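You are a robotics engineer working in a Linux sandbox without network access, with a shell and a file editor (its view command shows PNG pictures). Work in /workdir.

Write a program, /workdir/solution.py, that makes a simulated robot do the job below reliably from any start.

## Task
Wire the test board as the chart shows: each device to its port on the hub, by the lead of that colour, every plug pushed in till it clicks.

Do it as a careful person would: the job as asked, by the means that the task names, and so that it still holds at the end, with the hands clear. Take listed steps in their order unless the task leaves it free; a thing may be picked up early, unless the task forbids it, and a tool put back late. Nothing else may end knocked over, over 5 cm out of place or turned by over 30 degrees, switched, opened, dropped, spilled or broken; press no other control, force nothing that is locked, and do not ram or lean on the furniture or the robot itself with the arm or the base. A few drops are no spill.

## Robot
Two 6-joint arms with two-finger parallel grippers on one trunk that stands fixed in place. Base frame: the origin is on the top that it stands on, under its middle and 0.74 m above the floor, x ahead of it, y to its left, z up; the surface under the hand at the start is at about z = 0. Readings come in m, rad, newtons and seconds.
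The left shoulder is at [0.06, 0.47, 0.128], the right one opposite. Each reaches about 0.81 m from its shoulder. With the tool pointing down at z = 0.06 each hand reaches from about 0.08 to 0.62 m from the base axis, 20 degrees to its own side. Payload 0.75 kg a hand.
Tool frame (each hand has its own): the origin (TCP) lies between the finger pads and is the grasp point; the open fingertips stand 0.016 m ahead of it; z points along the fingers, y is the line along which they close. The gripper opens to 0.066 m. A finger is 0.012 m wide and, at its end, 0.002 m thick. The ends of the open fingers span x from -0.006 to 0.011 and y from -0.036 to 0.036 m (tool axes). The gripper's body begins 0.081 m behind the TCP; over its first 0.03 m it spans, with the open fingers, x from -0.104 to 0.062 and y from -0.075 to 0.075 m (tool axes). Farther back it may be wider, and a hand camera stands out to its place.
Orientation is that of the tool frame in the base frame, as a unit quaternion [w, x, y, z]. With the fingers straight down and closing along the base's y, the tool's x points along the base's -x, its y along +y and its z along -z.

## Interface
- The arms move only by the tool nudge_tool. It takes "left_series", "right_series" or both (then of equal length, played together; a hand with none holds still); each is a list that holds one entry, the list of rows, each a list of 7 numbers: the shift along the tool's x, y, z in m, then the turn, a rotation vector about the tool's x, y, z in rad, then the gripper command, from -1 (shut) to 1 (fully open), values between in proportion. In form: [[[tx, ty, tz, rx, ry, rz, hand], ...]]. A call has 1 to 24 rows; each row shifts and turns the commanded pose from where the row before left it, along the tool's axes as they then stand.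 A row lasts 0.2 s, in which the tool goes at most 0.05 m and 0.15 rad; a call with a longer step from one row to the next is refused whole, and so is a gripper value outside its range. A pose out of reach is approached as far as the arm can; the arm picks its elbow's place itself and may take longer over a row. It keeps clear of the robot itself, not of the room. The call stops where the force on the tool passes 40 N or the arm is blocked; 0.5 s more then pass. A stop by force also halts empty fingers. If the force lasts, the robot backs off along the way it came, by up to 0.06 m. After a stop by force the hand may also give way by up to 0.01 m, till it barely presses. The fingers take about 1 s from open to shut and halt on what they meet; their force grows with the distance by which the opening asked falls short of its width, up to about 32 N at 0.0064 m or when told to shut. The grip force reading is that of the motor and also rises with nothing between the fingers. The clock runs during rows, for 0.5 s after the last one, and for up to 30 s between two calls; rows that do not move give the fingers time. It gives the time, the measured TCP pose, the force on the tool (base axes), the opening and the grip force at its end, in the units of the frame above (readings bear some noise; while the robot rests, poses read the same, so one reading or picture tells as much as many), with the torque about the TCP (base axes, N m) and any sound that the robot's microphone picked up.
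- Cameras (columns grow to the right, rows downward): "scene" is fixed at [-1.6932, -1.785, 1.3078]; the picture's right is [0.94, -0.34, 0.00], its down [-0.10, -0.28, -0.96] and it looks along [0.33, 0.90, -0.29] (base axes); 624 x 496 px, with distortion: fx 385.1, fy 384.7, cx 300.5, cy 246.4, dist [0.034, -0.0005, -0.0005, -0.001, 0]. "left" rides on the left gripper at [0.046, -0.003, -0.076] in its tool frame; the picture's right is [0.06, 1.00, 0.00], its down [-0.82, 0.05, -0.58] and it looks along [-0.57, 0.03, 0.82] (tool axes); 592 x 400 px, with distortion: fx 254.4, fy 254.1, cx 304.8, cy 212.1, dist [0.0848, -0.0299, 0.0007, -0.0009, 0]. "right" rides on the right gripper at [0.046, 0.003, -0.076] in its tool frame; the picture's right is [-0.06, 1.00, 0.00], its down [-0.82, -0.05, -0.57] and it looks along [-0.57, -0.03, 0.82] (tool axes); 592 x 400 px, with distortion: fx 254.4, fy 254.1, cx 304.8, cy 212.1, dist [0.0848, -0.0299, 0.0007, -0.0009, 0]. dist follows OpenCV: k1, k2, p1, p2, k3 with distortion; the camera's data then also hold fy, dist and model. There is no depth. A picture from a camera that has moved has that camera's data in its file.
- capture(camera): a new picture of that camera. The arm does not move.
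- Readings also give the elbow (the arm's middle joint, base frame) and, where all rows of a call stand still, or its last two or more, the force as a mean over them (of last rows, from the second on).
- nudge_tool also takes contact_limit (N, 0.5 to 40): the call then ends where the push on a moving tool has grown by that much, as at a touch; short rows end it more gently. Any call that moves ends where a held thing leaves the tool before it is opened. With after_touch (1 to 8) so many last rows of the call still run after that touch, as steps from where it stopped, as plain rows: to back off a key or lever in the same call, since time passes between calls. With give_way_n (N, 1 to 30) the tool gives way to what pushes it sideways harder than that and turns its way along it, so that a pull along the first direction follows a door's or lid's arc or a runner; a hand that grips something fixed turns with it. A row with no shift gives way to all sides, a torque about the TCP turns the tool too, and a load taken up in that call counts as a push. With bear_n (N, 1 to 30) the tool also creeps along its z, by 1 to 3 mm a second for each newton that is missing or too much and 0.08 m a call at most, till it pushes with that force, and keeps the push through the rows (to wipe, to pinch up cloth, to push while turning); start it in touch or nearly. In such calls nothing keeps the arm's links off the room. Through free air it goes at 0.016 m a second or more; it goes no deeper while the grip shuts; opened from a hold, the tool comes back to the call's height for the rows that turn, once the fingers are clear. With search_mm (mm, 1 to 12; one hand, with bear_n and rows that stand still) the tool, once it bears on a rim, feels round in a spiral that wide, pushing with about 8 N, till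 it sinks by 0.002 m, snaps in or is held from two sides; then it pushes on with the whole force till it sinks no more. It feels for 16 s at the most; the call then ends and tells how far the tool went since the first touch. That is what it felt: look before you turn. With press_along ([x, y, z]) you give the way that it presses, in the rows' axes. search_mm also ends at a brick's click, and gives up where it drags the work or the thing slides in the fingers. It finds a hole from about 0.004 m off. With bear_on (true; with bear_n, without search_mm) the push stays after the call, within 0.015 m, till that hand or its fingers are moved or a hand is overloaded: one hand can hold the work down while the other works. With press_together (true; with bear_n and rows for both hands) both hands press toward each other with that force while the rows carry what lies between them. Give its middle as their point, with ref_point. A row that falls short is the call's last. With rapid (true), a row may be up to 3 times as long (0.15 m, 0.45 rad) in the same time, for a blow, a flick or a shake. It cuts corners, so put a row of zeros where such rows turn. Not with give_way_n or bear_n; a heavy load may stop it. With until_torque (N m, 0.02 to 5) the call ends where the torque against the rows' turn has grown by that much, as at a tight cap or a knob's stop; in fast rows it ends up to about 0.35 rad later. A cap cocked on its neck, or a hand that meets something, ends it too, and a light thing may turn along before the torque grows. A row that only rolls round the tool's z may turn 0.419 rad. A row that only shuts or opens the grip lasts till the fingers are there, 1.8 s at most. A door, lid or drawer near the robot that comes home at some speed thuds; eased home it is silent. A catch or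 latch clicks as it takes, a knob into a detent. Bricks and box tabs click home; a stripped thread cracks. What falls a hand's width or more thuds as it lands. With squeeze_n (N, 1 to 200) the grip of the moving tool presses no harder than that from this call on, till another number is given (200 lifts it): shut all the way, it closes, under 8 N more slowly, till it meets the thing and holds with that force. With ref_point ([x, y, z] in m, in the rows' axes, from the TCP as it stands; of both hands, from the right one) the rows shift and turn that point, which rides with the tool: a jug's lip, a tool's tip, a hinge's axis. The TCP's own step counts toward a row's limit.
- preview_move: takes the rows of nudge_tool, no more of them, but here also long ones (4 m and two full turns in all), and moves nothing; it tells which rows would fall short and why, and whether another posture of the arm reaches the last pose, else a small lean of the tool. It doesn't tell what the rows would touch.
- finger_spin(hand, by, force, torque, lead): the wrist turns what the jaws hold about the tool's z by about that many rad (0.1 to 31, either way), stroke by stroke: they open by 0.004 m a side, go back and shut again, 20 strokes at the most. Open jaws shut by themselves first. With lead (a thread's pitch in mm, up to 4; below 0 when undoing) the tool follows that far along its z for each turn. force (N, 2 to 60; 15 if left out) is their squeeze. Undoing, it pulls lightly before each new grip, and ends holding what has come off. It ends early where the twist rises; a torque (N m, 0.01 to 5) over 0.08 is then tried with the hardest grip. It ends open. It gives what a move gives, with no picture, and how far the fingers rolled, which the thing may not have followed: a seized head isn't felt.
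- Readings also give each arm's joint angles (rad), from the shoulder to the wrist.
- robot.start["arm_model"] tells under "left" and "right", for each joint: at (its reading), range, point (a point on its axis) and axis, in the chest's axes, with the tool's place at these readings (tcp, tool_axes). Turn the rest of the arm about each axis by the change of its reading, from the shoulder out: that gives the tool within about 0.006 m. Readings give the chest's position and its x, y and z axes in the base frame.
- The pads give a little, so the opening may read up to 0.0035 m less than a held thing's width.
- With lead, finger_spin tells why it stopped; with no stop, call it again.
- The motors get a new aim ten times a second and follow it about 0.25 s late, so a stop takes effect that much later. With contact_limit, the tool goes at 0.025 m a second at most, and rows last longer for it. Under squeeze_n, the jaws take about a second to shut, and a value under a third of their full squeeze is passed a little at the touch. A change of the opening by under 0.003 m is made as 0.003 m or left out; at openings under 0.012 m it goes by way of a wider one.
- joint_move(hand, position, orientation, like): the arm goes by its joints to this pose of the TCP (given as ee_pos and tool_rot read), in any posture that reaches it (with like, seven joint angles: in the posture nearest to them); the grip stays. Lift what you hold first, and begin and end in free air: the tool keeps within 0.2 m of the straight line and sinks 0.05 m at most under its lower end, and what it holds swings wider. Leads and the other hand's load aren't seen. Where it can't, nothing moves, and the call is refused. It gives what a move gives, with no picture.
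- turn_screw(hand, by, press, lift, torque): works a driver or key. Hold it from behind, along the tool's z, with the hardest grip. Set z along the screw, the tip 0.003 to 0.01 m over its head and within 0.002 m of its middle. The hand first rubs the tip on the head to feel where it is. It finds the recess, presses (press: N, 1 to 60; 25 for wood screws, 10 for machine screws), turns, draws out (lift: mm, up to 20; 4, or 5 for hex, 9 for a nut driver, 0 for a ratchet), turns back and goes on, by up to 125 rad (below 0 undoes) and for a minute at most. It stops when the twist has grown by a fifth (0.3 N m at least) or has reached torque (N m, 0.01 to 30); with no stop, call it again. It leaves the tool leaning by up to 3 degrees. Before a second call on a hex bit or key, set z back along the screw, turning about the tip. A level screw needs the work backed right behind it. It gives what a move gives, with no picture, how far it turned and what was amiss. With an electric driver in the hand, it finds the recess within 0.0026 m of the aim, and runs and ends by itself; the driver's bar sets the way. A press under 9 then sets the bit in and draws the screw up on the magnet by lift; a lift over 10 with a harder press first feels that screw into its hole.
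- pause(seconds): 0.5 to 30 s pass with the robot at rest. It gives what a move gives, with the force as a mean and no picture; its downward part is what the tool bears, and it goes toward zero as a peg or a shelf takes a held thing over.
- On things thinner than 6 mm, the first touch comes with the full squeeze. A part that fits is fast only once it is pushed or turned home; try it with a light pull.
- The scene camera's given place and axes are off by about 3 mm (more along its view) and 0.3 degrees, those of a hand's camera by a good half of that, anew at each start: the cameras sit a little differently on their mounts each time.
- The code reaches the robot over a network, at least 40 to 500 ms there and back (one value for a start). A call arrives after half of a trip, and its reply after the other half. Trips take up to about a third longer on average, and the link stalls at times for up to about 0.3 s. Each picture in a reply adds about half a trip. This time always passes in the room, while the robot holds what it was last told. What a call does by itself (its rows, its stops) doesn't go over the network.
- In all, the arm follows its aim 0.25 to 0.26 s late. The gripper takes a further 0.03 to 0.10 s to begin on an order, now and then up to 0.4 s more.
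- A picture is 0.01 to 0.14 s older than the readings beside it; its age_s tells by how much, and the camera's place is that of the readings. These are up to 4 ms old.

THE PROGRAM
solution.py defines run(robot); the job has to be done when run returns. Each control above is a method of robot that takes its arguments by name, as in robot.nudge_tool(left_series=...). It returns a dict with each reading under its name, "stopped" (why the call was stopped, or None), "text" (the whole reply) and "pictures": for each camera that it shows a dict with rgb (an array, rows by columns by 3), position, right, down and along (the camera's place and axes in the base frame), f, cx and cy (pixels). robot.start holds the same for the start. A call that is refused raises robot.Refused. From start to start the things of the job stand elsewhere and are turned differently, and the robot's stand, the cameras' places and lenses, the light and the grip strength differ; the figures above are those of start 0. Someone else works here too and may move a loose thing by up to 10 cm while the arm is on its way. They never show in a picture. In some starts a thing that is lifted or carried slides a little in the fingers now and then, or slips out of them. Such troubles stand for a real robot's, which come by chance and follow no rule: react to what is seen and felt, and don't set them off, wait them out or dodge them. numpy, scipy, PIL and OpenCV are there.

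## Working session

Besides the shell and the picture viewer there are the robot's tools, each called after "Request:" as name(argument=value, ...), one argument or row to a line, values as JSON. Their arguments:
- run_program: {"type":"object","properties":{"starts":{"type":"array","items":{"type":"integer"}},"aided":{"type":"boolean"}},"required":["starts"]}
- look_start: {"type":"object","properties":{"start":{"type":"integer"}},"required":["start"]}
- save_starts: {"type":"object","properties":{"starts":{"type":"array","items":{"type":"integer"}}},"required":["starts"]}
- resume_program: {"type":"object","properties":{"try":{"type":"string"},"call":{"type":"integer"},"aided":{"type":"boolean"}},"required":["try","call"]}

Start 0 reads:
time: 0.0
left_ee_pos: [0.2994, 0.1889, 0.2936]
left_tool_rot: [-0.007, 0.002, 1.0, 0.008]
left_ft_force: [-0.2, 0.0, 0.0]
left_ft_torque: [0.0, -0.01, 0.0]
left_finger_gap: 0.0659
left_grasp_force: 0.1
left_joint angles: [0.866, 0.075, 0.0, 1.258, 0.0, 1.829, 0.86]
left_elbow: [0.1129, 0.4079, 0.4233]
right_ee_pos: [0.3301, -0.1224, 0.2409]
right_tool_rot: [-0.007, -0.005, 1.0, -0.009]
right_ft_force: [-0.5, 0.6, -0.1]
right_ft_torque: [0.0, 0.03, 0.0]
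right_finger_gap: 0.0659
right_grasp_force: 0.0
right_joint angles: [0.909, 0.309, 0.0, 1.112, 0.002, 1.744, 0.901]
right_elbow: [0.151, -0.3529, 0.3962]
chest position: [-0.0002, -0.0001, 0.128]
chest axes: [[1.0, 0.0004, 0.0], [-0.0004, 1.0, 0.0], [0.0, 0.0, 1.0]]
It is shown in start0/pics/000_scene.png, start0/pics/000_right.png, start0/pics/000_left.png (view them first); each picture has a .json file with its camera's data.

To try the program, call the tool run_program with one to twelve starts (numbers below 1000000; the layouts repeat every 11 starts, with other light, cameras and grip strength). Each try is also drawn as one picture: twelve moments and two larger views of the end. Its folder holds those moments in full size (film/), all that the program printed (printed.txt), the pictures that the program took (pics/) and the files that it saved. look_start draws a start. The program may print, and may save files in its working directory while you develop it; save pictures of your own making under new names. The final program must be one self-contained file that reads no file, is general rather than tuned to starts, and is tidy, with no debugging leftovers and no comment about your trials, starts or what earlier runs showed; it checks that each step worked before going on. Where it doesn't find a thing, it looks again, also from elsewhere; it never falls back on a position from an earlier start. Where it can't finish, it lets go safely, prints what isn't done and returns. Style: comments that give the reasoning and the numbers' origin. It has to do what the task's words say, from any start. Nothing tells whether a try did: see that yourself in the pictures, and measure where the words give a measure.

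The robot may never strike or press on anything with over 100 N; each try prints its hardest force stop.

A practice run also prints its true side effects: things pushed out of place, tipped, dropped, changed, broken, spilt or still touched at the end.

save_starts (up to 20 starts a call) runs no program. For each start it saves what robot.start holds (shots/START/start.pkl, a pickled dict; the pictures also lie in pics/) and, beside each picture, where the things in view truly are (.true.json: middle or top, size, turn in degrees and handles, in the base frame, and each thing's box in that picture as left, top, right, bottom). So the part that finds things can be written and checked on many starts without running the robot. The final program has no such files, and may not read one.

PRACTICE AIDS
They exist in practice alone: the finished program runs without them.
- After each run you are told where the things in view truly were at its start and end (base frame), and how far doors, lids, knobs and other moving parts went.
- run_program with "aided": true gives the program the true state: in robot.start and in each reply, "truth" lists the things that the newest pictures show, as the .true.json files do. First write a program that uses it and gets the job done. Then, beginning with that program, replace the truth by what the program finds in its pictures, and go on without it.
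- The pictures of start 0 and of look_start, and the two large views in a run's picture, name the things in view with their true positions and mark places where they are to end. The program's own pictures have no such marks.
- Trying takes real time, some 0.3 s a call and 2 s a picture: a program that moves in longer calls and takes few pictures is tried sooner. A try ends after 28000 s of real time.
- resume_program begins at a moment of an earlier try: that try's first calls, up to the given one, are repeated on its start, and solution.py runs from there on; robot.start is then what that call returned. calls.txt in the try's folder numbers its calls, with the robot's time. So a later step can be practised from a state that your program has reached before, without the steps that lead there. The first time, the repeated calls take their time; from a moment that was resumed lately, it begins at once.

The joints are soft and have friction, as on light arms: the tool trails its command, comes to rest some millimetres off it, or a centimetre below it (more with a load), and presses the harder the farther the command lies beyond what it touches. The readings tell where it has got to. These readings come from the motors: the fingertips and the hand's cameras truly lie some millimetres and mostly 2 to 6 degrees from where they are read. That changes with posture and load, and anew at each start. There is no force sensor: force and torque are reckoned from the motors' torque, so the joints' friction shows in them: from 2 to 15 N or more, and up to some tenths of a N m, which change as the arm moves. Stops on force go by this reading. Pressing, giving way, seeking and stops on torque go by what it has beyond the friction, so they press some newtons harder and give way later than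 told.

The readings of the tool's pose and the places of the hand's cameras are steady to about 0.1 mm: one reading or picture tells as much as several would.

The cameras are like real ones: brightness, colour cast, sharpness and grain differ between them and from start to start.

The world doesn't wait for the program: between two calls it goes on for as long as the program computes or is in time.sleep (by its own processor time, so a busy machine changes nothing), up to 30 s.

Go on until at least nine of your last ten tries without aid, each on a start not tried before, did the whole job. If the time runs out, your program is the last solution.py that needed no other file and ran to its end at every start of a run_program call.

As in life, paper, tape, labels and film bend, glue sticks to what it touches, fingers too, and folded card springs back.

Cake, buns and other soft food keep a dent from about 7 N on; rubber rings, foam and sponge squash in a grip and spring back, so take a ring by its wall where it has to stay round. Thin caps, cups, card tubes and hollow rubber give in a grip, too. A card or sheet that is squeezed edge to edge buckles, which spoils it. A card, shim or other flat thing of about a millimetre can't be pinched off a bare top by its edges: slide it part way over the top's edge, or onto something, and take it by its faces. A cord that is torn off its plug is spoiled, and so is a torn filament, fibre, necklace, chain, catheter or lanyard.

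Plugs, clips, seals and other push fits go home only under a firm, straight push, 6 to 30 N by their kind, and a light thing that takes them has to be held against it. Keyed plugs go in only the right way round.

```bash
cd /workdir; ls -laR . | head -50; cat start0/pics/*.json; nproc; free -g; python3 -c "import sys,cv2,numpy,scipy;print(sys.version,cv2.__version__,numpy.__version__,scipy.__version__)"; pip list 2>/dev/null
```

```text
.:
total 16
drwxr-xr-x  4 agent agent 4096 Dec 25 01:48 .
drwxr-xr-x 22 root  root  4096 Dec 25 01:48 ..
drwxr-xr-x  2 agent agent 4096 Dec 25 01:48 pics
drwxr-xr-x  3 agent agent 4096 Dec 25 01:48 start0

./pics:
total 8
drwxr-xr-x 2 agent agent 4096 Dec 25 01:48 .
drwxr-xr-x 4 agent agent 4096 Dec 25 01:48 ..

./start0:
total 12
drwxr-xr-x 3 agent agent 4096 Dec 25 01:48 .
drwxr-xr-x 4 agent agent 4096 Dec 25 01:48 ..
drwxr-xr-x 2 agent agent 4096 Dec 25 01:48 pics

./start0/pics:
total 1112
drwxr-xr-x 2 agent agent   4096 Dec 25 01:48 .
drwxr-xr-x 3 agent agent   4096 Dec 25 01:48 ..
-rw-r--r-- 1 agent agent    274 Jan  1  1970 000_left.json
-rw-r--r-- 1 agent agent 348679 Jan  1  1970 000_left.png
-rw-r--r-- 1 agent agent    279 Jan  1  1970 000_right.json
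-rw-r--r-- 1 agent agent 308890 Jan  1  1970 000_right.png
-rw-r--r-- 1 agent agent    277 Jan  1  1970 000_scene.json
-rw-r--r-- 1 agent agent 452030 Jan  1  1970 000_scene.png
{"position": [0.2536, 0.1848, 0.3707], "right": [-0.0566, 0.9983, 0.0157], "down": [0.8243, 0.0378, 0.565], "along": [0.5634, 0.0449, -0.825], "f": 254.4, "cx": 304.8, "cy": 212.1, "fy": 254.1, "dist": [0.0848, -0.0299, 0.0007, -0.0009, 0], "model": "radial", "age_s": 0.05}{"position": [0.2854, -0.1192, 0.3165], "right": [0.0511, 0.9985, -0.0173], "down": [0.8251, -0.0325, 0.5641], "along": [0.5627, -0.0431, -0.8255], "f": 254.4, "cx": 304.8, "cy": 212.1, "fy": 254.1, "dist": [0.0848, -0.0299, 0.0007, -0.0009, 0], "model": "radial", "age_s": 0.02}{"position": [-1.6932, -1.785, 1.3078], "right": [0.9395, -0.3424, 0.0], "down": [-0.1009, -0.2769, -0.9556], "along": [0.3272, 0.8978, -0.2948], "f": 385.1, "cx": 300.5, "cy": 246.4, "fy": 384.7, "dist": [0.034, -0.0005, -0.0005, -0.001, 0], "model": "radial", "age_s": 0.072}2
               total        used        free      shared  buff/cache   available
Mem:               3           0           3           0           0           3
Swap:              0           0           0
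3.13.15 (main, Aug  5 2026, 12:25:43) [GCC 15.3.0] 4.12.0 2.3.5 1.16.1
```

View /workdir/start0/pics/000_scene.png

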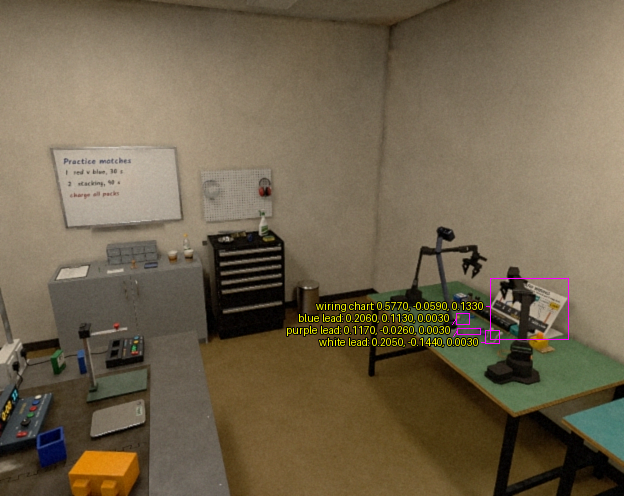

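View /workdir/start0/pics/000_right.png

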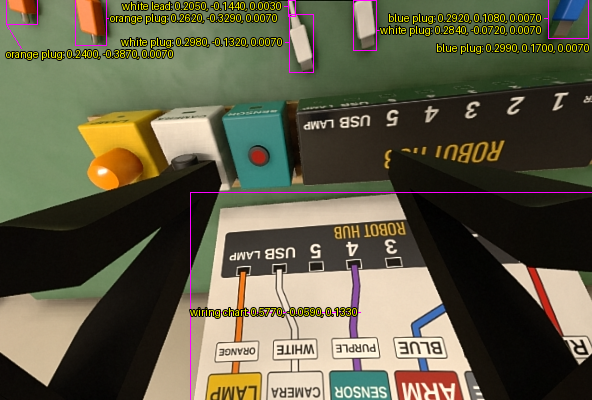

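View /workdir/start0/pics/000_left.png

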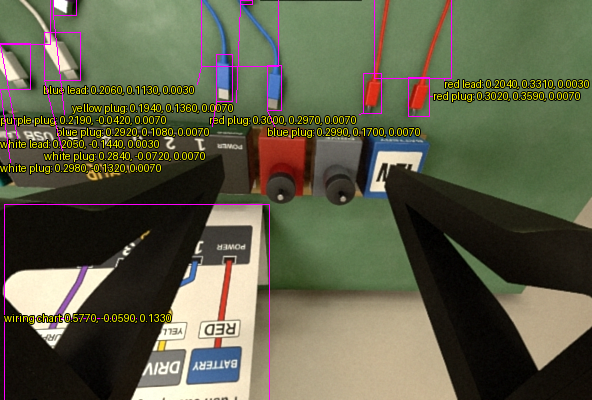

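Request:
save_starts(
  starts=[0,1,2,3,4,5,6,7,8,9,10],
)

```text
shots/0: start.pkl, pics/000_scene.true.json, pics/000_right.true.json, pics/000_left.true.json
shots/1: start.pkl, pics/000_scene.true.json, pics/000_right.true.json, pics/000_left.true.json
shots/2: start.pkl, pics/000_scene.true.json, pics/000_right.true.json, pics/000_left.true.json
shots/3: start.pkl, pics/000_scene.true.json, pics/000_right.true.json, pics/000_left.true.json
shots/4: start.pkl, pics/000_scene.true.json, pics/000_right.true.json, pics/000_left.true.json
shots/5: start.pkl, pics/000_scene.true.json, pics/000_right.true.json, pics/000_left.true.json
shots/6: start.pkl, pics/000_scene.true.json, pics/000_right.true.json, pics/000_left.true.json
shots/7: start.pkl, pics/000_scene.true.json, pics/000_right.true.json, pics/000_left.true.json
shots/8: start.pkl, pics/000_scene.true.json, pics/000_right.true.json, pics/000_left.true.json
shots/9: start.pkl, pics/000_scene.true.json, pics/000_right.true.json, pics/000_left.true.json
shots/10: start.pkl, pics/000_scene.true.json, pics/000_right.true.json, pics/000_left.true.json
```

Request:
look_start(
  start=1,
)

```text
time: 0.0
left_ee_pos: [0.2724, 0.2273, 0.3277]
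left_tool_rot: [-0.006, 0.001, 1.0, 0.007]
left_ft_force: [0.1, -0.1, -0.8]
left_ft_torque: [0.02, 0.07, 0.0]
left_finger_gap: 0.066
left_grasp_force: 0.0
left_joint angles: [0.852, -0.058, 0.0, 1.302, 0.0, 1.918, 0.85]
left_elbow: [0.0878, 0.4379, 0.4309]
right_ee_pos: [0.3413, -0.0868, 0.2626]
right_tool_rot: [-0.007, -0.005, 1.0, -0.01]
right_ft_force: [-0.2, -0.4, -0.9]
right_ft_torque: [0.01, -0.05, -0.03]
right_finger_gap: 0.066
right_grasp_force: 0.0
right_joint angles: [0.937, 0.506, 0.0, 0.723, 0.002, 1.937, 0.929]
right_elbow: [0.177, -0.311, 0.3609]
chest position: [-0.0001, 0.0001, 0.128]
chest axes: [[1.0, 0.0, 0.0], [0.0, 1.0, 0.0], [0.0, 0.0, 1.0]]
pictures: runs/002_start1/pics/000_scene.png, runs/002_start1/pics/000_right.png, runs/002_start1/pics/000_left.png
```

```bash
cd /workdir; ls shots/0 shots/0/pics; cat shots/0/pics/000_left.true.json; echo; cat shots/0/pics/000_right.true.json; echo; cat shots/0/pics/000_scene.true.json; python3 -c "
import pickle
d=pickle.load(open('shots/0/start.pkl','rb'))
for k,v in d.items():
    if k!='pictures': print(k,':',v)
print({k:(v if k!='rgb' else v.shape) for k,v in d['pictures']['left'].items()})
"
```

```text
shots/0:
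pics
start.pkl

shots/0/pics:
000_left.json
000_left.png
000_left.true.json
000_right.json
000_right.png
000_right.true.json
000_scene.json
000_scene.png
000_scene.true.json
{"time_s": 0.0, "things": [{"name": "red lead", "centre": [0.204, 0.331, 0.003], "corners": [[0.153, 0.354, 0.002], [0.15, 0.307, 0.002], [0.279, 0.298, 0.007], [0.28, 0.36, 0.007]], "top_z": 0.007, "box": [374, -2, 451, 78]}, {"name": "red plug", "centre": [0.302, 0.359, 0.007], "size": [0.015, 0.014, 0.046], "yaw": -91.0, "tilt": 90, "foot_top_z": [0.0, 0.014], "box": [408, 77, 429, 116]}, {"name": "red plug", "centre": [0.3, 0.297, 0.007], "size": [0.015, 0.014, 0.046], "yaw": -91.0, "tilt": 90, "foot_top_z": [0.0, 0.014], "box": [363, 73, 381, 113]}, {"name": "yellow plug", "centre": [0.194, 0.136, 0.007], "size": [0.015, 0.014, 0.05], "yaw": -77.0, "tilt": 90, "foot_top_z": [0.0, 0.014], "box": [240, 0, 252, 4]}, {"name": "blue lead", "centre": [0.206, 0.113, 0.003], "corners": [[0.148, 0.097, 0.002], [0.158, 0.068, 0.002], [0.269, 0.111, 0.007], [0.277, 0.172, 0.007]], "top_z": 0.007, "box": [201, -1, 278, 66]}, {"name": "blue plug", "centre": [0.299, 0.17, 0.007], "size": [0.015, 0.014, 0.05], "yaw": -97.0, "tilt": 90, "foot_top_z": [0.0, 0.014], "box": [267, 65, 281, 110]}, {"name": "blue plug", "centre": [0.292, 0.108, 0.007], "size": [0.015, 0.014, 0.05], "yaw": -97.0, "tilt": 90, "foot_top_z": [0.0, 0.014], "box": [216, 54, 232, 101]}, {"name": "purple lead", "centre": [0.117, -0.026, 0.003], "corners": [[0.06, -0.024, 0.002], [0.171, -0.088, 0.007], [0.199, -0.032, 0.007], [0.085, 0.018, 0.002]], "top_z": 0.007}, {"name": "purple plug", "centre": [0.219, -0.042, 0.007], "size": [0.015, 0.014, 0.05], "yaw": -116.0, "tilt": 90, "foot_top_z": [0.0, 0.014], "box": [53, -3, 76, 15]}, {"name":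 "white lead", "centre": [0.205, -0.144, 0.003], "corners": [[0.148, -0.164, 0.002], [0.163, -0.193, 0.002], [0.277, -0.137, 0.007], [0.263, -0.076, 0.007]], "top_z": 0.007, "box": [-15, -3, 50, 44]}, {"name": "white plug", "centre": [0.284, -0.072, 0.007], "size": [0.015, 0.014, 0.046], "yaw": -77.0, "tilt": 90, "foot_top_z": [0.0, 0.014], "box": [44, 32, 80, 80]}, {"name": "white plug", "centre": [0.298, -0.132, 0.007], "size": [0.015, 0.014, 0.046], "yaw": -77.0, "tilt": 90, "foot_top_z": [0.0, 0.014], "box": [-9, 43, 30, 89]}, {"name": "orange plug", "centre": [0.262, -0.329, 0.007], "size": [0.015, 0.014, 0.046], "yaw": -111.0, "tilt": 90, "foot_top_z": [0.0, 0.014]}, {"name": "orange plug", "centre": [0.24, -0.387, 0.007], "size": [0.015, 0.014, 0.046], "yaw": -111.0, "tilt": 90, "foot_top_z": [0.0, 0.014]}, {"name": "wiring chart", "centre": [0.577, -0.059, 0.133], "size": [0.42, 0.193, 0.265], "yaw": -88.0, "tilt": 0, "foot_top_z": [0.0, 0.265], "box": [4, 204, 269, 428]}]}
{"time_s": 0.0, "things": [{"name": "red lead", "centre": [0.204, 0.331, 0.003], "corners": [[0.153, 0.354, 0.002], [0.15, 0.307, 0.002], [0.279, 0.298, 0.007], [0.28, 0.36, 0.007]], "top_z": 0.007}, {"name": "red plug", "centre": [0.302, 0.359, 0.007], "size": [0.015, 0.014, 0.046], "yaw": -91.0, "tilt": 90, "foot_top_z": [0.0, 0.014]}, {"name": "red plug", "centre": [0.3, 0.297, 0.007], "size": [0.015, 0.014, 0.046], "yaw": -91.0, "tilt": 90, "foot_top_z": [0.0, 0.014]}, {"name": "yellow plug", "centre": [0.194, 0.136, 0.007], "size": [0.015, 0.014, 0.05], "yaw": -77.0, "tilt": 90, "foot_top_z": [0.0, 0.014]}, {"name": "blue lead", "centre": [0.206, 0.113, 0.003], "corners": [[0.148, 0.097, 0.002], [0.158, 0.068, 0.002], [0.269, 0.111, 0.007], [0.277, 0.172, 0.007]], "top_z": 0.007}, {"name":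 "blue plug", "centre": [0.299, 0.17, 0.007], "size": [0.015, 0.014, 0.05], "yaw": -97.0, "tilt": 90, "foot_top_z": [0.0, 0.014], "box": [613, 17, 623, 41]}, {"name": "blue plug", "centre": [0.292, 0.108, 0.007], "size": [0.015, 0.014, 0.05], "yaw": -97.0, "tilt": 90, "foot_top_z": [0.0, 0.014], "box": [548, -3, 588, 38]}, {"name": "purple lead", "centre": [0.117, -0.026, 0.003], "corners": [[0.06, -0.024, 0.002], [0.171, -0.088, 0.007], [0.199, -0.032, 0.007], [0.085, 0.018, 0.002]], "top_z": 0.007}, {"name": "purple plug", "centre": [0.219, -0.042, 0.007], "size": [0.015, 0.014, 0.05], "yaw": -116.0, "tilt": 90, "foot_top_z": [0.0, 0.014]}, {"name": "white lead", "centre": [0.205, -0.144, 0.003], "corners": [[0.148, -0.164, 0.002], [0.163, -0.193, 0.002], [0.277, -0.137, 0.007], [0.263, -0.076, 0.007]], "top_z": 0.007, "box": [288, 0, 295, 16]}, {"name": "white plug", "centre": [0.284, -0.072, 0.007], "size": [0.015, 0.014, 0.046], "yaw": -77.0, "tilt": 90, "foot_top_z": [0.0, 0.014], "box": [353, 0, 376, 50]}, {"name": "white plug", "centre": [0.298, -0.132, 0.007], "size": [0.015, 0.014, 0.046], "yaw": -77.0, "tilt": 90, "foot_top_z": [0.0, 0.014], "box": [289, 14, 313, 72]}, {"name": "orange plug", "centre": [0.262, -0.329, 0.007], "size": [0.015, 0.014, 0.046], "yaw": -111.0, "tilt": 90, "foot_top_z": [0.0, 0.014], "box": [75, -4, 106, 45]}, {"name": "orange plug", "centre": [0.24, -0.387, 0.007], "size": [0.015, 0.014, 0.046], "yaw": -111.0, "tilt": 90, "foot_top_z": [0.0, 0.014], "box": [6, -3, 37, 24]}, {"name": "wiring chart", "centre": [0.577, -0.059, 0.133], "size": [0.42, 0.193, 0.265], "yaw": -88.0, "tilt": 0, "foot_top_z": [0.0, 0.265], "box": [190, 192, 609, 427]}]}
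{"time_s": 0.0, "things": [{"name": "red lead", "centre": [0.204, 0.331, 0.003], "corners": [[0.153, 0.354, 0.002], [0.15, 0.307, 0.002], [0.279, 0.298, 0.007], [0.28, 0.36, 0.007]], "top_z": 0.007}, {"name": "red plug", "centre": [0.302, 0.359, 0.007], "size": [0.015, 0.014, 0.046], "yaw": -91.0, "tilt": 90, "foot_top_z": [0.0, 0.014]}, {"name": "red plug", "centre": [0.3, 0.297, 0.007], "size": [0.015, 0.014, 0.046], "yaw": -91.0, "tilt": 90, "foot_top_z": [0.0, 0.014]}, {"name": "yellow plug", "centre": [0.194, 0.136, 0.007], "size": [0.015, 0.014, 0.05], "yaw": -77.0, "tilt": 90, "foot_top_z": [0.0, 0.014]}, {"name": "blue lead", "centre": [0.206, 0.113, 0.003], "corners": [[0.148, 0.097, 0.002], [0.158, 0.068, 0.002], [0.269, 0.111, 0.007], [0.277, 0.172, 0.007]], "top_z": 0.007, "box": [456, 313, 469, 324]}, {"name": "blue plug", "centre": [0.299, 0.17, 0.007], "size": [0.015, 0.014, 0.05], "yaw": -97.0, "tilt": 90, "foot_top_z": [0.0, 0.014]}, {"name": "blue plug", "centre": [0.292, 0.108, 0.007], "size": [0.015, 0.014, 0.05], "yaw": -97.0, "tilt": 90, "foot_top_z": [0.0, 0.014]}, {"name": "purple lead", "centre": [0.117, -0.026, 0.003], "corners": [[0.06, -0.024, 0.002], [0.171, -0.088, 0.007], [0.199, -0.032, 0.007], [0.085, 0.018, 0.002]], "top_z": 0.007, "box": [457, 328, 480, 334]}, {"name": "purple plug", "centre": [0.219, -0.042, 0.007], "size": [0.015, 0.014, 0.05], "yaw": -116.0, "tilt": 90, "foot_top_z": [0.0, 0.014]}, {"name": "white lead", "centre": [0.205, -0.144, 0.003], "corners": [[0.148, -0.164, 0.002], [0.163, -0.193, 0.002], [0.277, -0.137, 0.007], [0.263, -0.076, 0.007]], "top_z": 0.007, "box": [485, 330, 499, 343]}, {"name": "white plug", "centre": [0.284, -0.072, 0.007], "size": [0.015, 0.014, 0.046], "yaw": -77.0, "tilt": 90, "foot_top_z": [0.0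, 0.014]}, {"name": "white plug", "centre": [0.298, -0.132, 0.007], "size": [0.015, 0.014, 0.046], "yaw": -77.0, "tilt": 90, "foot_top_z": [0.0, 0.014]}, {"name": "orange plug", "centre": [0.262, -0.329, 0.007], "size": [0.015, 0.014, 0.046], "yaw": -111.0, "tilt": 90, "foot_top_z": [0.0, 0.014]}, {"name": "orange plug", "centre": [0.24, -0.387, 0.007], "size": [0.015, 0.014, 0.046], "yaw": -111.0, "tilt": 90, "foot_top_z": [0.0, 0.014]}, {"name": "wiring chart", "centre": [0.577, -0.059, 0.133], "size": [0.42, 0.193, 0.265], "yaw": -88.0, "tilt": 0, "foot_top_z": [0.0, 0.265], "box": [490, 278, 568, 339]}]}stopped : None
text : time: 0.0
left_ee_pos: [0.2994, 0.1889, 0.2936]
left_tool_rot: [-0.007, 0.002, 1.0, 0.008]
left_ft_force: [-0.2, 0.0, 0.0]
left_ft_torque: [0.0, -0.01, 0.0]
left_finger_gap: 0.0659
left_grasp_force: 0.1
left_joint angles: [0.866, 0.075, 0.0, 1.258, 0.0, 1.829, 0.86]
left_elbow: [0.1129, 0.4079, 0.4233]
right_ee_pos: [0.3301, -0.1224, 0.2409]
right_tool_rot: [-0.007, -0.005, 1.0, -0.009]
right_ft_force: [-0.5, 0.6, -0.1]
right_ft_torque: [0.0, 0.03, 0.0]
right_finger_gap: 0.0659
right_grasp_force: 0.0
right_joint angles: [0.909, 0.309, 0.0, 1.112, 0.002, 1.744, 0.901]
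right_elbow: [0.151, -0.3529, 0.3962]
chest position: [-0.0002, -0.0001, 0.128]
chest axes: [[1.0, 0.0004, 0.0], [-0.0004, 1.0, 0.0], [0.0, 0.0, 1.0]]
time : 0.0
left_ee_pos : [0.2994, 0.1889, 0.2936]
left_tool_rot : [-0.007, 0.002, 1.0, 0.008]
left_ft_force : [-0.2, 0.0, 0.0]
left_ft_torque : [0.0, -0.01, 0.0]
left_finger_gap : 0.0659
left_grasp_force : 0.1
left_joint angles : [0.866, 0.075, 0.0, 1.258, 0.0, 1.829, 0.86]
left_elbow : [0.1129, 0.4079, 0.4233]
right_ee_pos : [0.3301, -0.1224, 0.2409]
right_tool_rot : [-0.007, -0.005, 1.0, -0.009]
right_ft_force : [-0.5, 0.6, -0.1]
right_ft_torque : [0.0, 0.03, 0.0]
right_finger_gap : 0.0659
right_grasp_force : 0.0
right_joint angles : [0.909, 0.309, 0.0, 1.112, 0.002, 1.744, 0.901]
right_elbow : [0.151, -0.3529, 0.3962]
chest position : [-0.0002, -0.0001, 0.128]
chest axes : [[1.0, 0.0004, 0.0], [-0.0004, 1.0, 0.0], [0.0, 0.0, 1.0]]
arm_model : {'left': {'at': [0.86499, 0.07522, 0.0, 1.25803, 0.00087, 1.82928, 0.86097], 'range': [[-3.05433, 3.05433], [-1.81514, 1.22173], [0.0, 0.0], [0.03491, 3.10669], [-3.05433, 3.05433], [-1.8326, 2.19911], [-3.05433, 3.05433]], 'point': [[0.06, 0.47, -0.048], [0.06, 0.47, 0.0], [0.06, 0.47, 0.0], [0.1131, 0.4077, 0.2947], [0.2392, 0.2597, 0.3418], [0.3022, 0.1857, 0.3653], [0.3008, 0.1873, 0.2606]], 'axis': [[0.0, 0.0, -1.0], [0.7611, 0.6486, 0.0], [0.0, 0.0, 0.0], [0.7611, 0.6486, 0.0], [-0.6304, 0.7397, -0.2354], [0.7613, 0.6484, -0.0008], [0.0142, -0.0154, 0.9998]], 'slides': [False, False, False, False, False, False, False], 'tcp': [0.2995, 0.1888, 0.1656], 'tool_axes': [[-0.9999, 0.0034, 0.0134], [0.0036, 0.9999, 0.0153], [-0.0134, 0.0154, -0.9998]]}, 'right': {'at': [0.90984, 0.30945, 0.0, 1.1116, 0.00192, 1.74323, 0.90094], 'range': [[-3.05433, 3.05433], [-1.81514, 1.22173], [0.0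, 0.0], [0.03491, 3.10669], [-3.05433, 3.05433], [-1.8326, 2.19911], [-3.05433, 3.05433]], 'point': [[0.06, -0.47, -0.048], [0.06, -0.47, 0.0], [0.06, -0.47, 0.0], [0.1509, -0.3531, 0.2677], [0.2723, -0.197, 0.2975], [0.333, -0.1189, 0.3124], [0.3314, -0.1207, 0.2077]], 'axis': [[0.0, 0.0, 1.0], [-0.7894, 0.6139, 0.0], [0.0, 0.0, 0.0], [-0.7894, 0.6139, 0.0], [0.607, 0.7805, 0.1493], [-0.7896, 0.6137, 0.0018], [-0.0153, -0.0167, -0.9997]], 'slides': [False, False, False, False, False, False, False], 'tcp': [0.33, -0.1223, 0.1128], 'tool_axes': [[-0.9999, -0.0082, 0.0147], [-0.0085, 0.9998, -0.0166], [-0.0145, -0.0167, -0.9998]]}}
{'position': array([0.2536, 0.1848, 0.3707]), 'right': array([-0.0566,  0.9983,  0.0157]), 'down': array([0.8243, 0.0378, 0.565 ]), 'along': array([ 0.5634,  0.0449, -0.825 ]), 'f': 254.4, 'cx': 304.8, 'cy': 212.1, 'fy': 254.1, 'dist': array([ 0.0848, -0.0299,  0.0007, -0.0009,  0.    ]), 'model': 'radial', 'age_s': 0.05, 'rgb': (400, 592, 3)}
```

```bash
cd /workdir; mkdir -p v; python3 -c "
import pickle,cv2,numpy as np
for grp,name in (([0,1,2,3],'a'),([4,5,6,7],'b'),([8,9,10],'c')):
    rows=[]
    for s in grp:
        d=pickle.load(open(f'shots/{s}/start.pkl','rb'))
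        rows.append(np.hstack([d['pictures'][c]['rgb'][::-1,::-1,::-1] for c in ('left','right')]))
    cv2.imwrite(f'v/st_{name}.png',np.vstack(rows))
"
```

```text
(no output)
```

View /workdir/v/st_a.png

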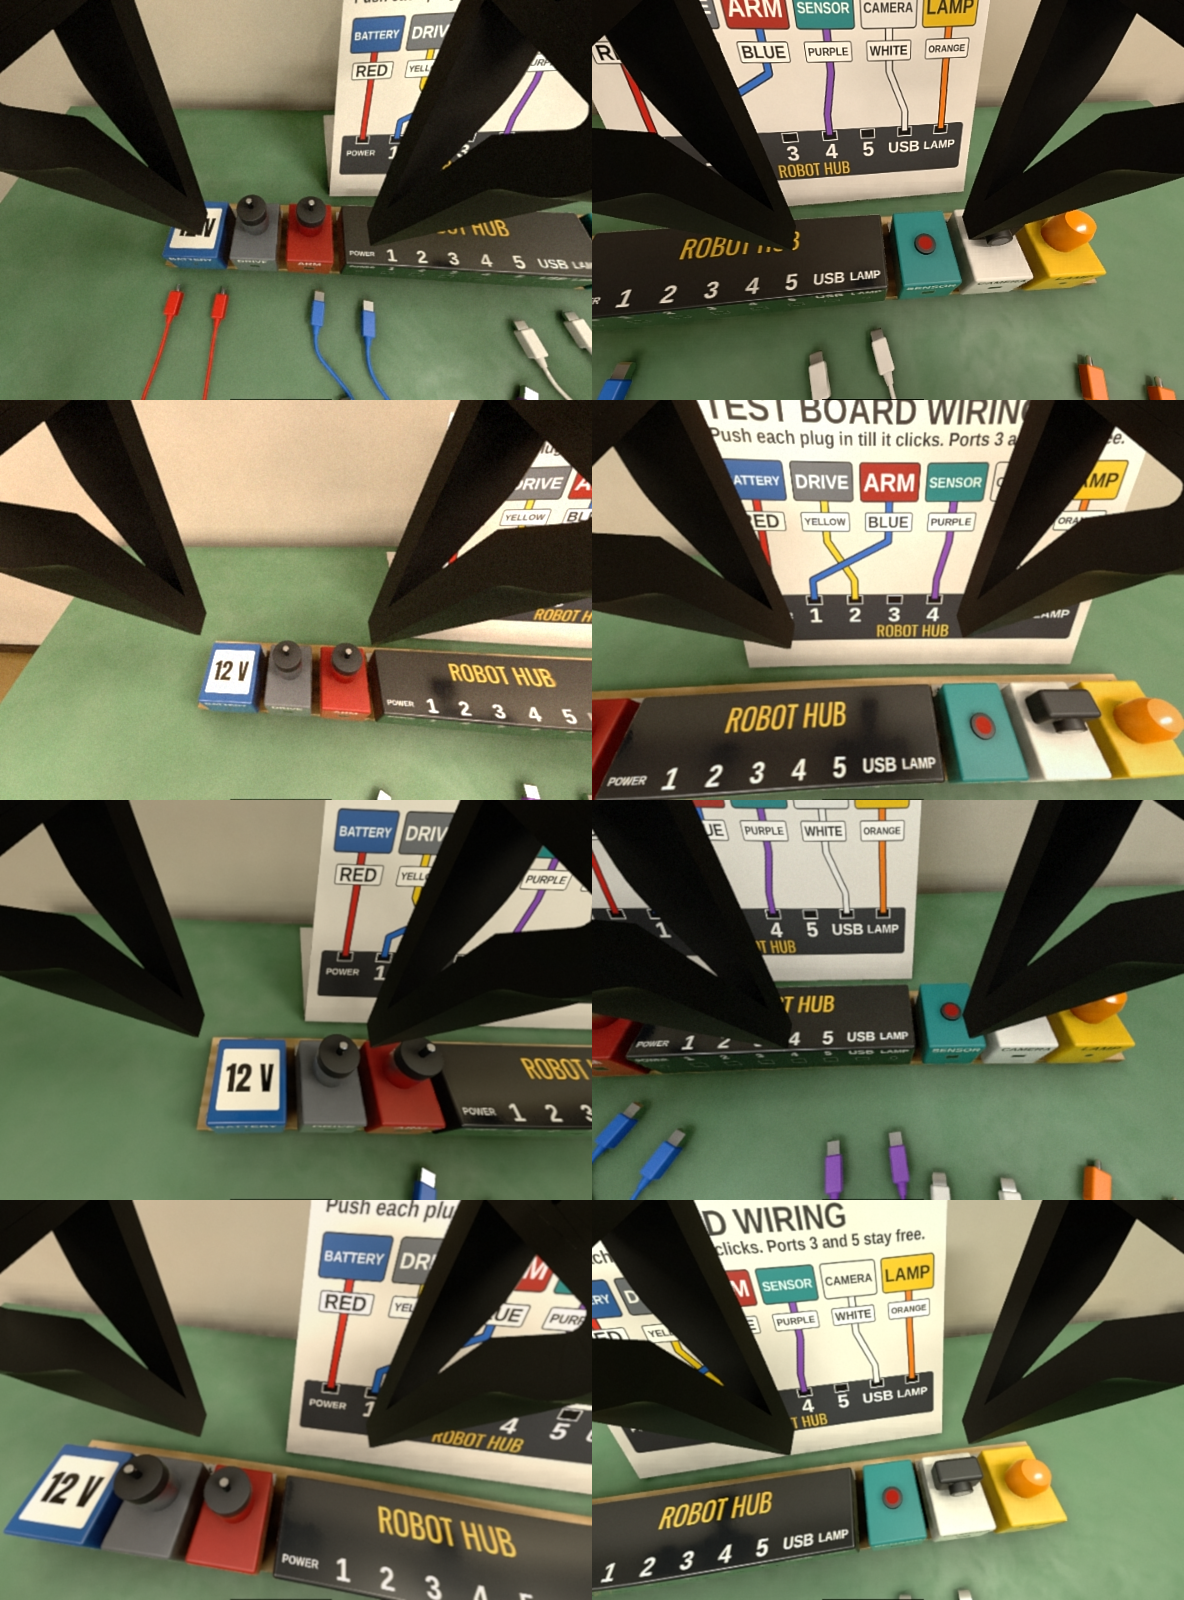

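View /workdir/v/st_b.png

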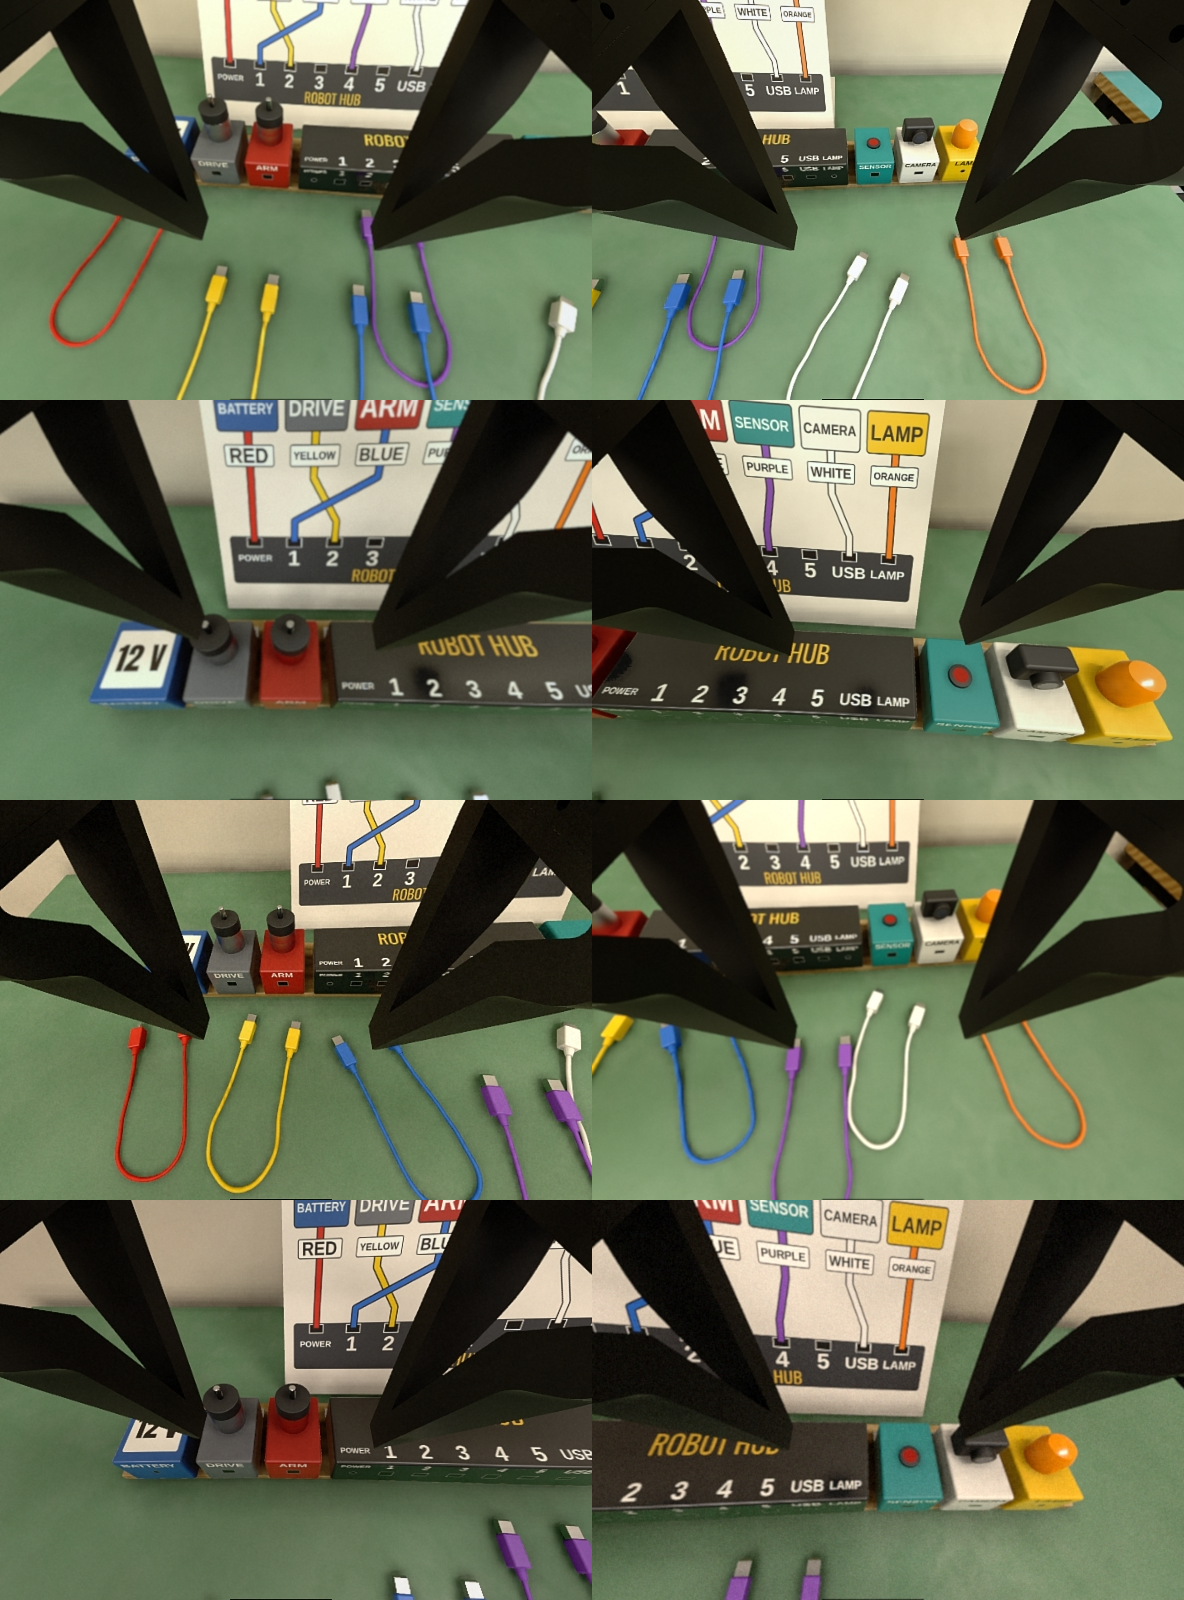

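View /workdir/v/st_c.png

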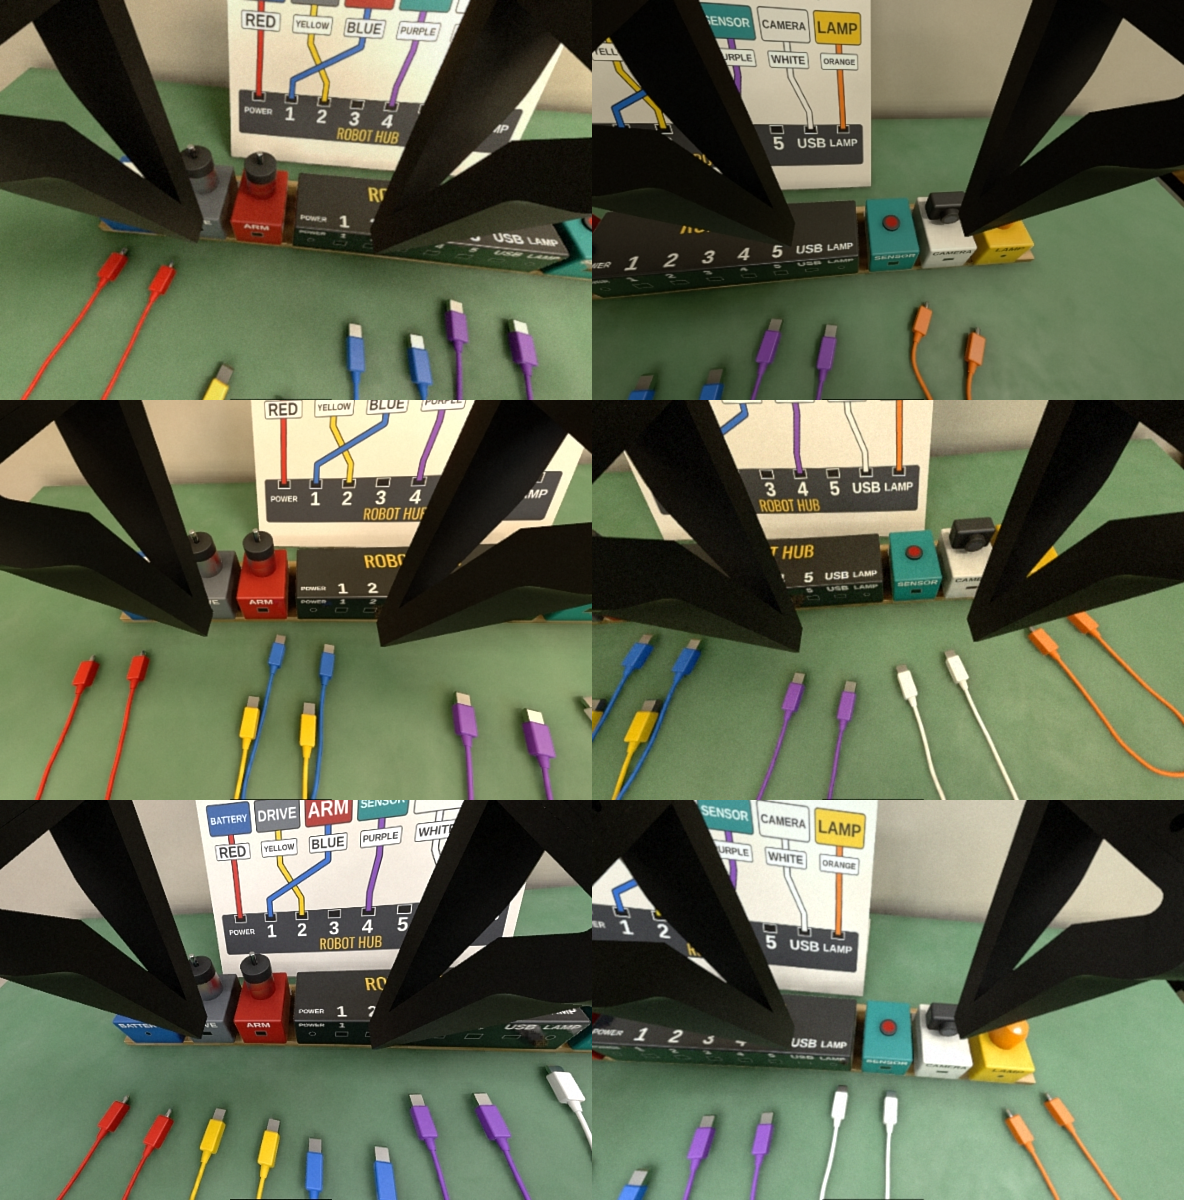

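```bash
cd /workdir; python3 -c "
import json,pickle
for s in range(11):
    T={}
    for c in ('left','right','scene'):
        for t in json.load(open(f'shots/{s}/pics/000_{c}.true.json'))['things']:
            T[(t['name'],tuple(t['centre']))]=t
    d=pickle.load(open(f'shots/{s}/start.pkl','rb'))
    print(s,d['left_ee_pos'],d['right_ee_pos'],d['chest position'],d['pictures']['left']['f'],d['pictures']['left']['rgb'].shape, d['arm_model']['left']['point'][1])
    print('   ',' | '.join(f\"{k[0].split()[0]} {k[1][0]:.3f},{k[1][1]:.3f} y{t['yaw']+90:.0f}\" for k,t in sorted(T.items()) if 'lead' not in k[0]))
"
```

```text
0 [0.2994, 0.1889, 0.2936] [0.3301, -0.1224, 0.2409] [-0.0002, -0.0001, 0.128] 254.4 (400, 592, 3) [0.06, 0.47, 0.0]
    blue 0.292,0.108 y-7 | blue 0.299,0.170 y-7 | orange 0.240,-0.387 y-21 | orange 0.262,-0.329 y-21 | purple 0.219,-0.042 y-26 | red 0.300,0.297 y-1 | red 0.302,0.359 y-1 | white 0.284,-0.072 y13 | white 0.298,-0.132 y13 | wiring 0.577,-0.059 y2 | yellow 0.194,0.136 y13
1 [0.2724, 0.2273, 0.3277] [0.3413, -0.0868, 0.2626] [-0.0001, 0.0001, 0.128] 254.4 (400, 592, 3) [0.06, 0.47, 0.0]
    blue 0.204,0.149 y-29 | purple 0.218,-0.079 y-5 | purple 0.223,-0.017 y-5 | white 0.147,-0.246 y-3 | white 0.150,-0.184 y-3 | wiring 0.515,-0.134 y-1
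2 [0.4125, 0.359, 0.2422] [0.347, -0.0549, 0.2401] [0.0001, -0.0001, 0.1283] 254.4 (400, 592, 3) [0.06, 0.47, 0.0]
    blue 0.317,0.157 y-26 | blue 0.344,0.213 y-26 | orange 0.255,-0.302 y-29 | orange 0.285,-0.248 y-29 | purple 0.300,-0.007 y5 | purple 0.305,-0.069 y5 | white 0.268,-0.167 y-4 | white 0.273,-0.105 y-4 | wiring 0.624,0.104 y0
3 [0.3501, 0.0473, 0.2436] [0.3162, -0.2742, 0.2859] [0.0002, -0.0001, 0.128] 254.4 (400, 592, 3) [0.06, 0.47, 0.0]
    blue 0.215,0.020 y7 | blue 0.223,-0.041 y7 | orange 0.072,-0.290 y-2 | purple 0.228,-0.123 y-21 | white 0.228,-0.344 y-3 | white 0.231,-0.282 y-3 | wiring 0.522,-0.162 y1 | yellow 0.219,0.131 y13 | yellow 0.233,0.071 y13
4 [0.3394, 0.0972, 0.2408] [0.2905, -0.2012, 0.2724] [0.0001, -0.0, 0.1281] 254.4 (400, 592, 3) [0.06, 0.47, 0.0]
    blue 0.347,-0.048 y-2 | blue 0.348,0.014 y-2 | purple 0.448,-0.005 y1 | purple 0.449,-0.067 y1 | red 0.445,0.260 y-10 | red 0.456,0.321 y-10 | white 0.328,-0.250 y-33 | white 0.361,-0.198 y-33 | yellow 0.351,0.113 y-5 | yellow 0.356,0.175 y-5
5 [0.3498, 0.2286, 0.242] [0.347, -0.0579, 0.2401] [0.0, 0.0, 0.1279] 254.4 (400, 592, 3) [0.06, 0.47, 0.0]
    blue 0.250,0.121 y5 | blue 0.255,0.059 y5 | purple 0.218,-0.073 y-2 | purple 0.219,-0.011 y-2 | wiring 0.565,0.108 y-1 | yellow 0.250,0.251 y9 | yellow 0.260,0.190 y9
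6 [0.3377, 0.1029, 0.2406] [0.3028, -0.1822, 0.2424] [-0.0, -0.0001, 0.1279] 254.4 (400, 592, 3) [0.06, 0.47, 0.0]
    blue 0.411,0.054 y24 | blue 0.436,-0.003 y24 | purple 0.365,-0.159 y-2 | purple 0.367,-0.097 y-2 | red 0.428,0.326 y13 | red 0.443,0.266 y13 | white 0.409,-0.258 y-27 | white 0.437,-0.202 y-27 | yellow 0.430,0.118 y-10 | yellow 0.441,0.179 y-10
7 [0.3035, 0.1822, 0.2427] [0.3312, -0.1171, 0.2413] [0.0, -0.0002, 0.1279] 254.4 (400, 592, 3) [0.06, 0.47, 0.0]
    blue 0.236,0.021 y-1 | blue 0.236,0.083 y-1 | purple 0.284,-0.091 y-3 | purple 0.287,-0.029 y-3 | red 0.194,0.315 y20 | red 0.215,0.257 y20 | white 0.151,-0.159 y28 | white 0.181,-0.213 y28 | yellow 0.164,0.199 y9 | yellow 0.174,0.138 y9
8 [0.3178, 0.1554, 0.2419] [0.3235, -0.1402, 0.2694] [-0.0, 0.0001, 0.128] 254.4 (400, 592, 3) [0.06, 0.47, 0.0]
    blue 0.292,0.006 y-2 | blue 0.295,0.068 y-3 | orange 0.304,-0.265 y-31 | orange 0.336,-0.212 y-31 | purple 0.318,-0.102 y-12 | purple 0.331,-0.041 y-12 | red 0.344,0.284 y-9 | red 0.353,0.346 y-9 | wiring 0.641,0.041 y0 | yellow 0.248,0.199 y-19
9 [0.3286, 0.1308, 0.2415] [0.3257, -0.134, 0.2411] [0.0001, -0.0002, 0.1281] 254.4 (400, 592, 3) [0.06, 0.47, 0.0]
    blue 0.389,0.104 y-11 | blue 0.401,0.165 y-11 | purple 0.324,-0.090 y-13 | purple 0.337,-0.030 y-13 | red 0.376,0.397 y6 | red 0.382,0.335 y6 | white 0.339,-0.160 y13 | white 0.353,-0.220 y13 | yellow 0.321,0.128 y-5 | yellow 0.327,0.190 y-5
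10 [0.287, 0.0164, 0.2397] [0.3347, -0.2498, 0.2713] [0.0002, -0.0001, 0.128] 254.4 (400, 592, 3) [0.06, 0.47, 0.0]
    blue 0.267,-0.044 y-2 | blue 0.270,0.018 y-2 | purple 0.317,-0.089 y4 | purple 0.322,-0.151 y4 | red 0.293,0.187 y-13 | red 0.307,0.247 y-13 | white 0.354,-0.292 y-3 | white 0.357,-0.230 y-3 | yellow 0.285,0.063 y-7 | yellow 0.293,0.124 y-8
```

```bash
cd /workdir; cat > solution.py <<'EOF'
import numpy as np, pickle, time, os
from scipy.spatial.transform import Rotation as Rot
np.set_printoptions(precision=4, suppress=True, linewidth=150)
def qR(q): return Rot.from_quat([q[1],q[2],q[3],q[0]]).as_matrix()
def down(pitch=0,yaw=0):
    return Rot.from_euler('z',yaw,degrees=True).as_matrix()@Rot.from_euler('y',-pitch,degrees=True).as_matrix()@np.diag([-1.,1,-1])
def run(robot):
    print(os.getcwd(), [m for m in dir(robot) if not m.startswith('_')])
    s=robot.start
    cmd={h:[np.array(s[h+'_ee_pos']),qR(s[h+'_tool_rot'])] for h in ('left','right')}
    log=[]
    def go(h,p,R,g=1):
        p0,R0=cmd[h]; p=np.array(p,float)
        rv=Rot.from_matrix(R0.T@R).as_rotvec()
        n=int(max(1,np.ceil(np.linalg.norm(p-p0)/0.03),np.ceil(np.linalg.norm(rv)/0.1)))
        rows=[]
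        for i in range(n):
            Ri=R0@Rot.from_rotvec(rv*i/n).as_matrix()
            rows.append([*map(float,Ri.T@(p-p0)/n),*map(float,rv/n),g])
        t=time.time()
        r=robot.nudge_tool(**{h+'_series':[rows]})
        cmd[h]=[p,R]
        print(h,'t',r['time'],'cmd',p,'err',np.array(r[h+'_ee_pos'])-p,'rot err',np.degrees(Rot.from_matrix(qR(r[h+'_tool_rot'])@R.T).as_rotvec()),r[h+'_ft_force'],r['stopped'],list(r['pictures']),round(time.time()-t,2))
        return r
    def cap(h):
        t=time.time()
        r=robot.capture(camera=h); log.append(r); print('cap',r['time'],r[h+'_ee_pos'],round(time.time()-t,2)); return r
    r=go('left',[0.22,0.19,0.2],down(0)); print(r['text']); r=cap('left'); print(r['text'])
    go('right',[0.22,-0.19,0.2],down(0)); cap('right')
    for p,pi in (([0.25,0.2,0.12],20),([0.30,0.2,0.07],30),([0.30,0.28,0.07],30),([0.30,0.10,0.07],30),([0.32,0.05,0.06],40),([0.22,0.25,0.2],0)):
        go('left',p,down(pi)); cap('left')
    for p,pi in (([0.25,-0.2,0.12],20),([0.30,-0.2,0.07],30),([0.30,-0.28,0.07],30),([0.30,-0.10,0.07],30),([0.32,-0.05,0.06],40)):
        go('right',p,down(pi)); cap('right')
    go('right',[0.32,-0.05,0.06],down(40),-0.55); go('right',[0.32,-0.05,0.06],down(40),-0.55); cap('right')
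    for k in range(8):
        go('right',[0.32,-0.05+0.001*(k+1),0.06],down(40),-0.55)
    for k in range(8):
        go('right',[0.32,-0.042-0.001*(k+1),0.06],down(40),-0.55)
    for k in range(8):
        go('right',[0.32,-0.05,0.06+0.001*(k+1)],down(40),-0.55)
    for k in range(8):
        go('right',[0.32,-0.05,0.068-0.001*(k+1)],down(40),-0.55)
    pickle.dump(log,open('log.pkl','wb'))
EOF
```

```text
(no output)
```

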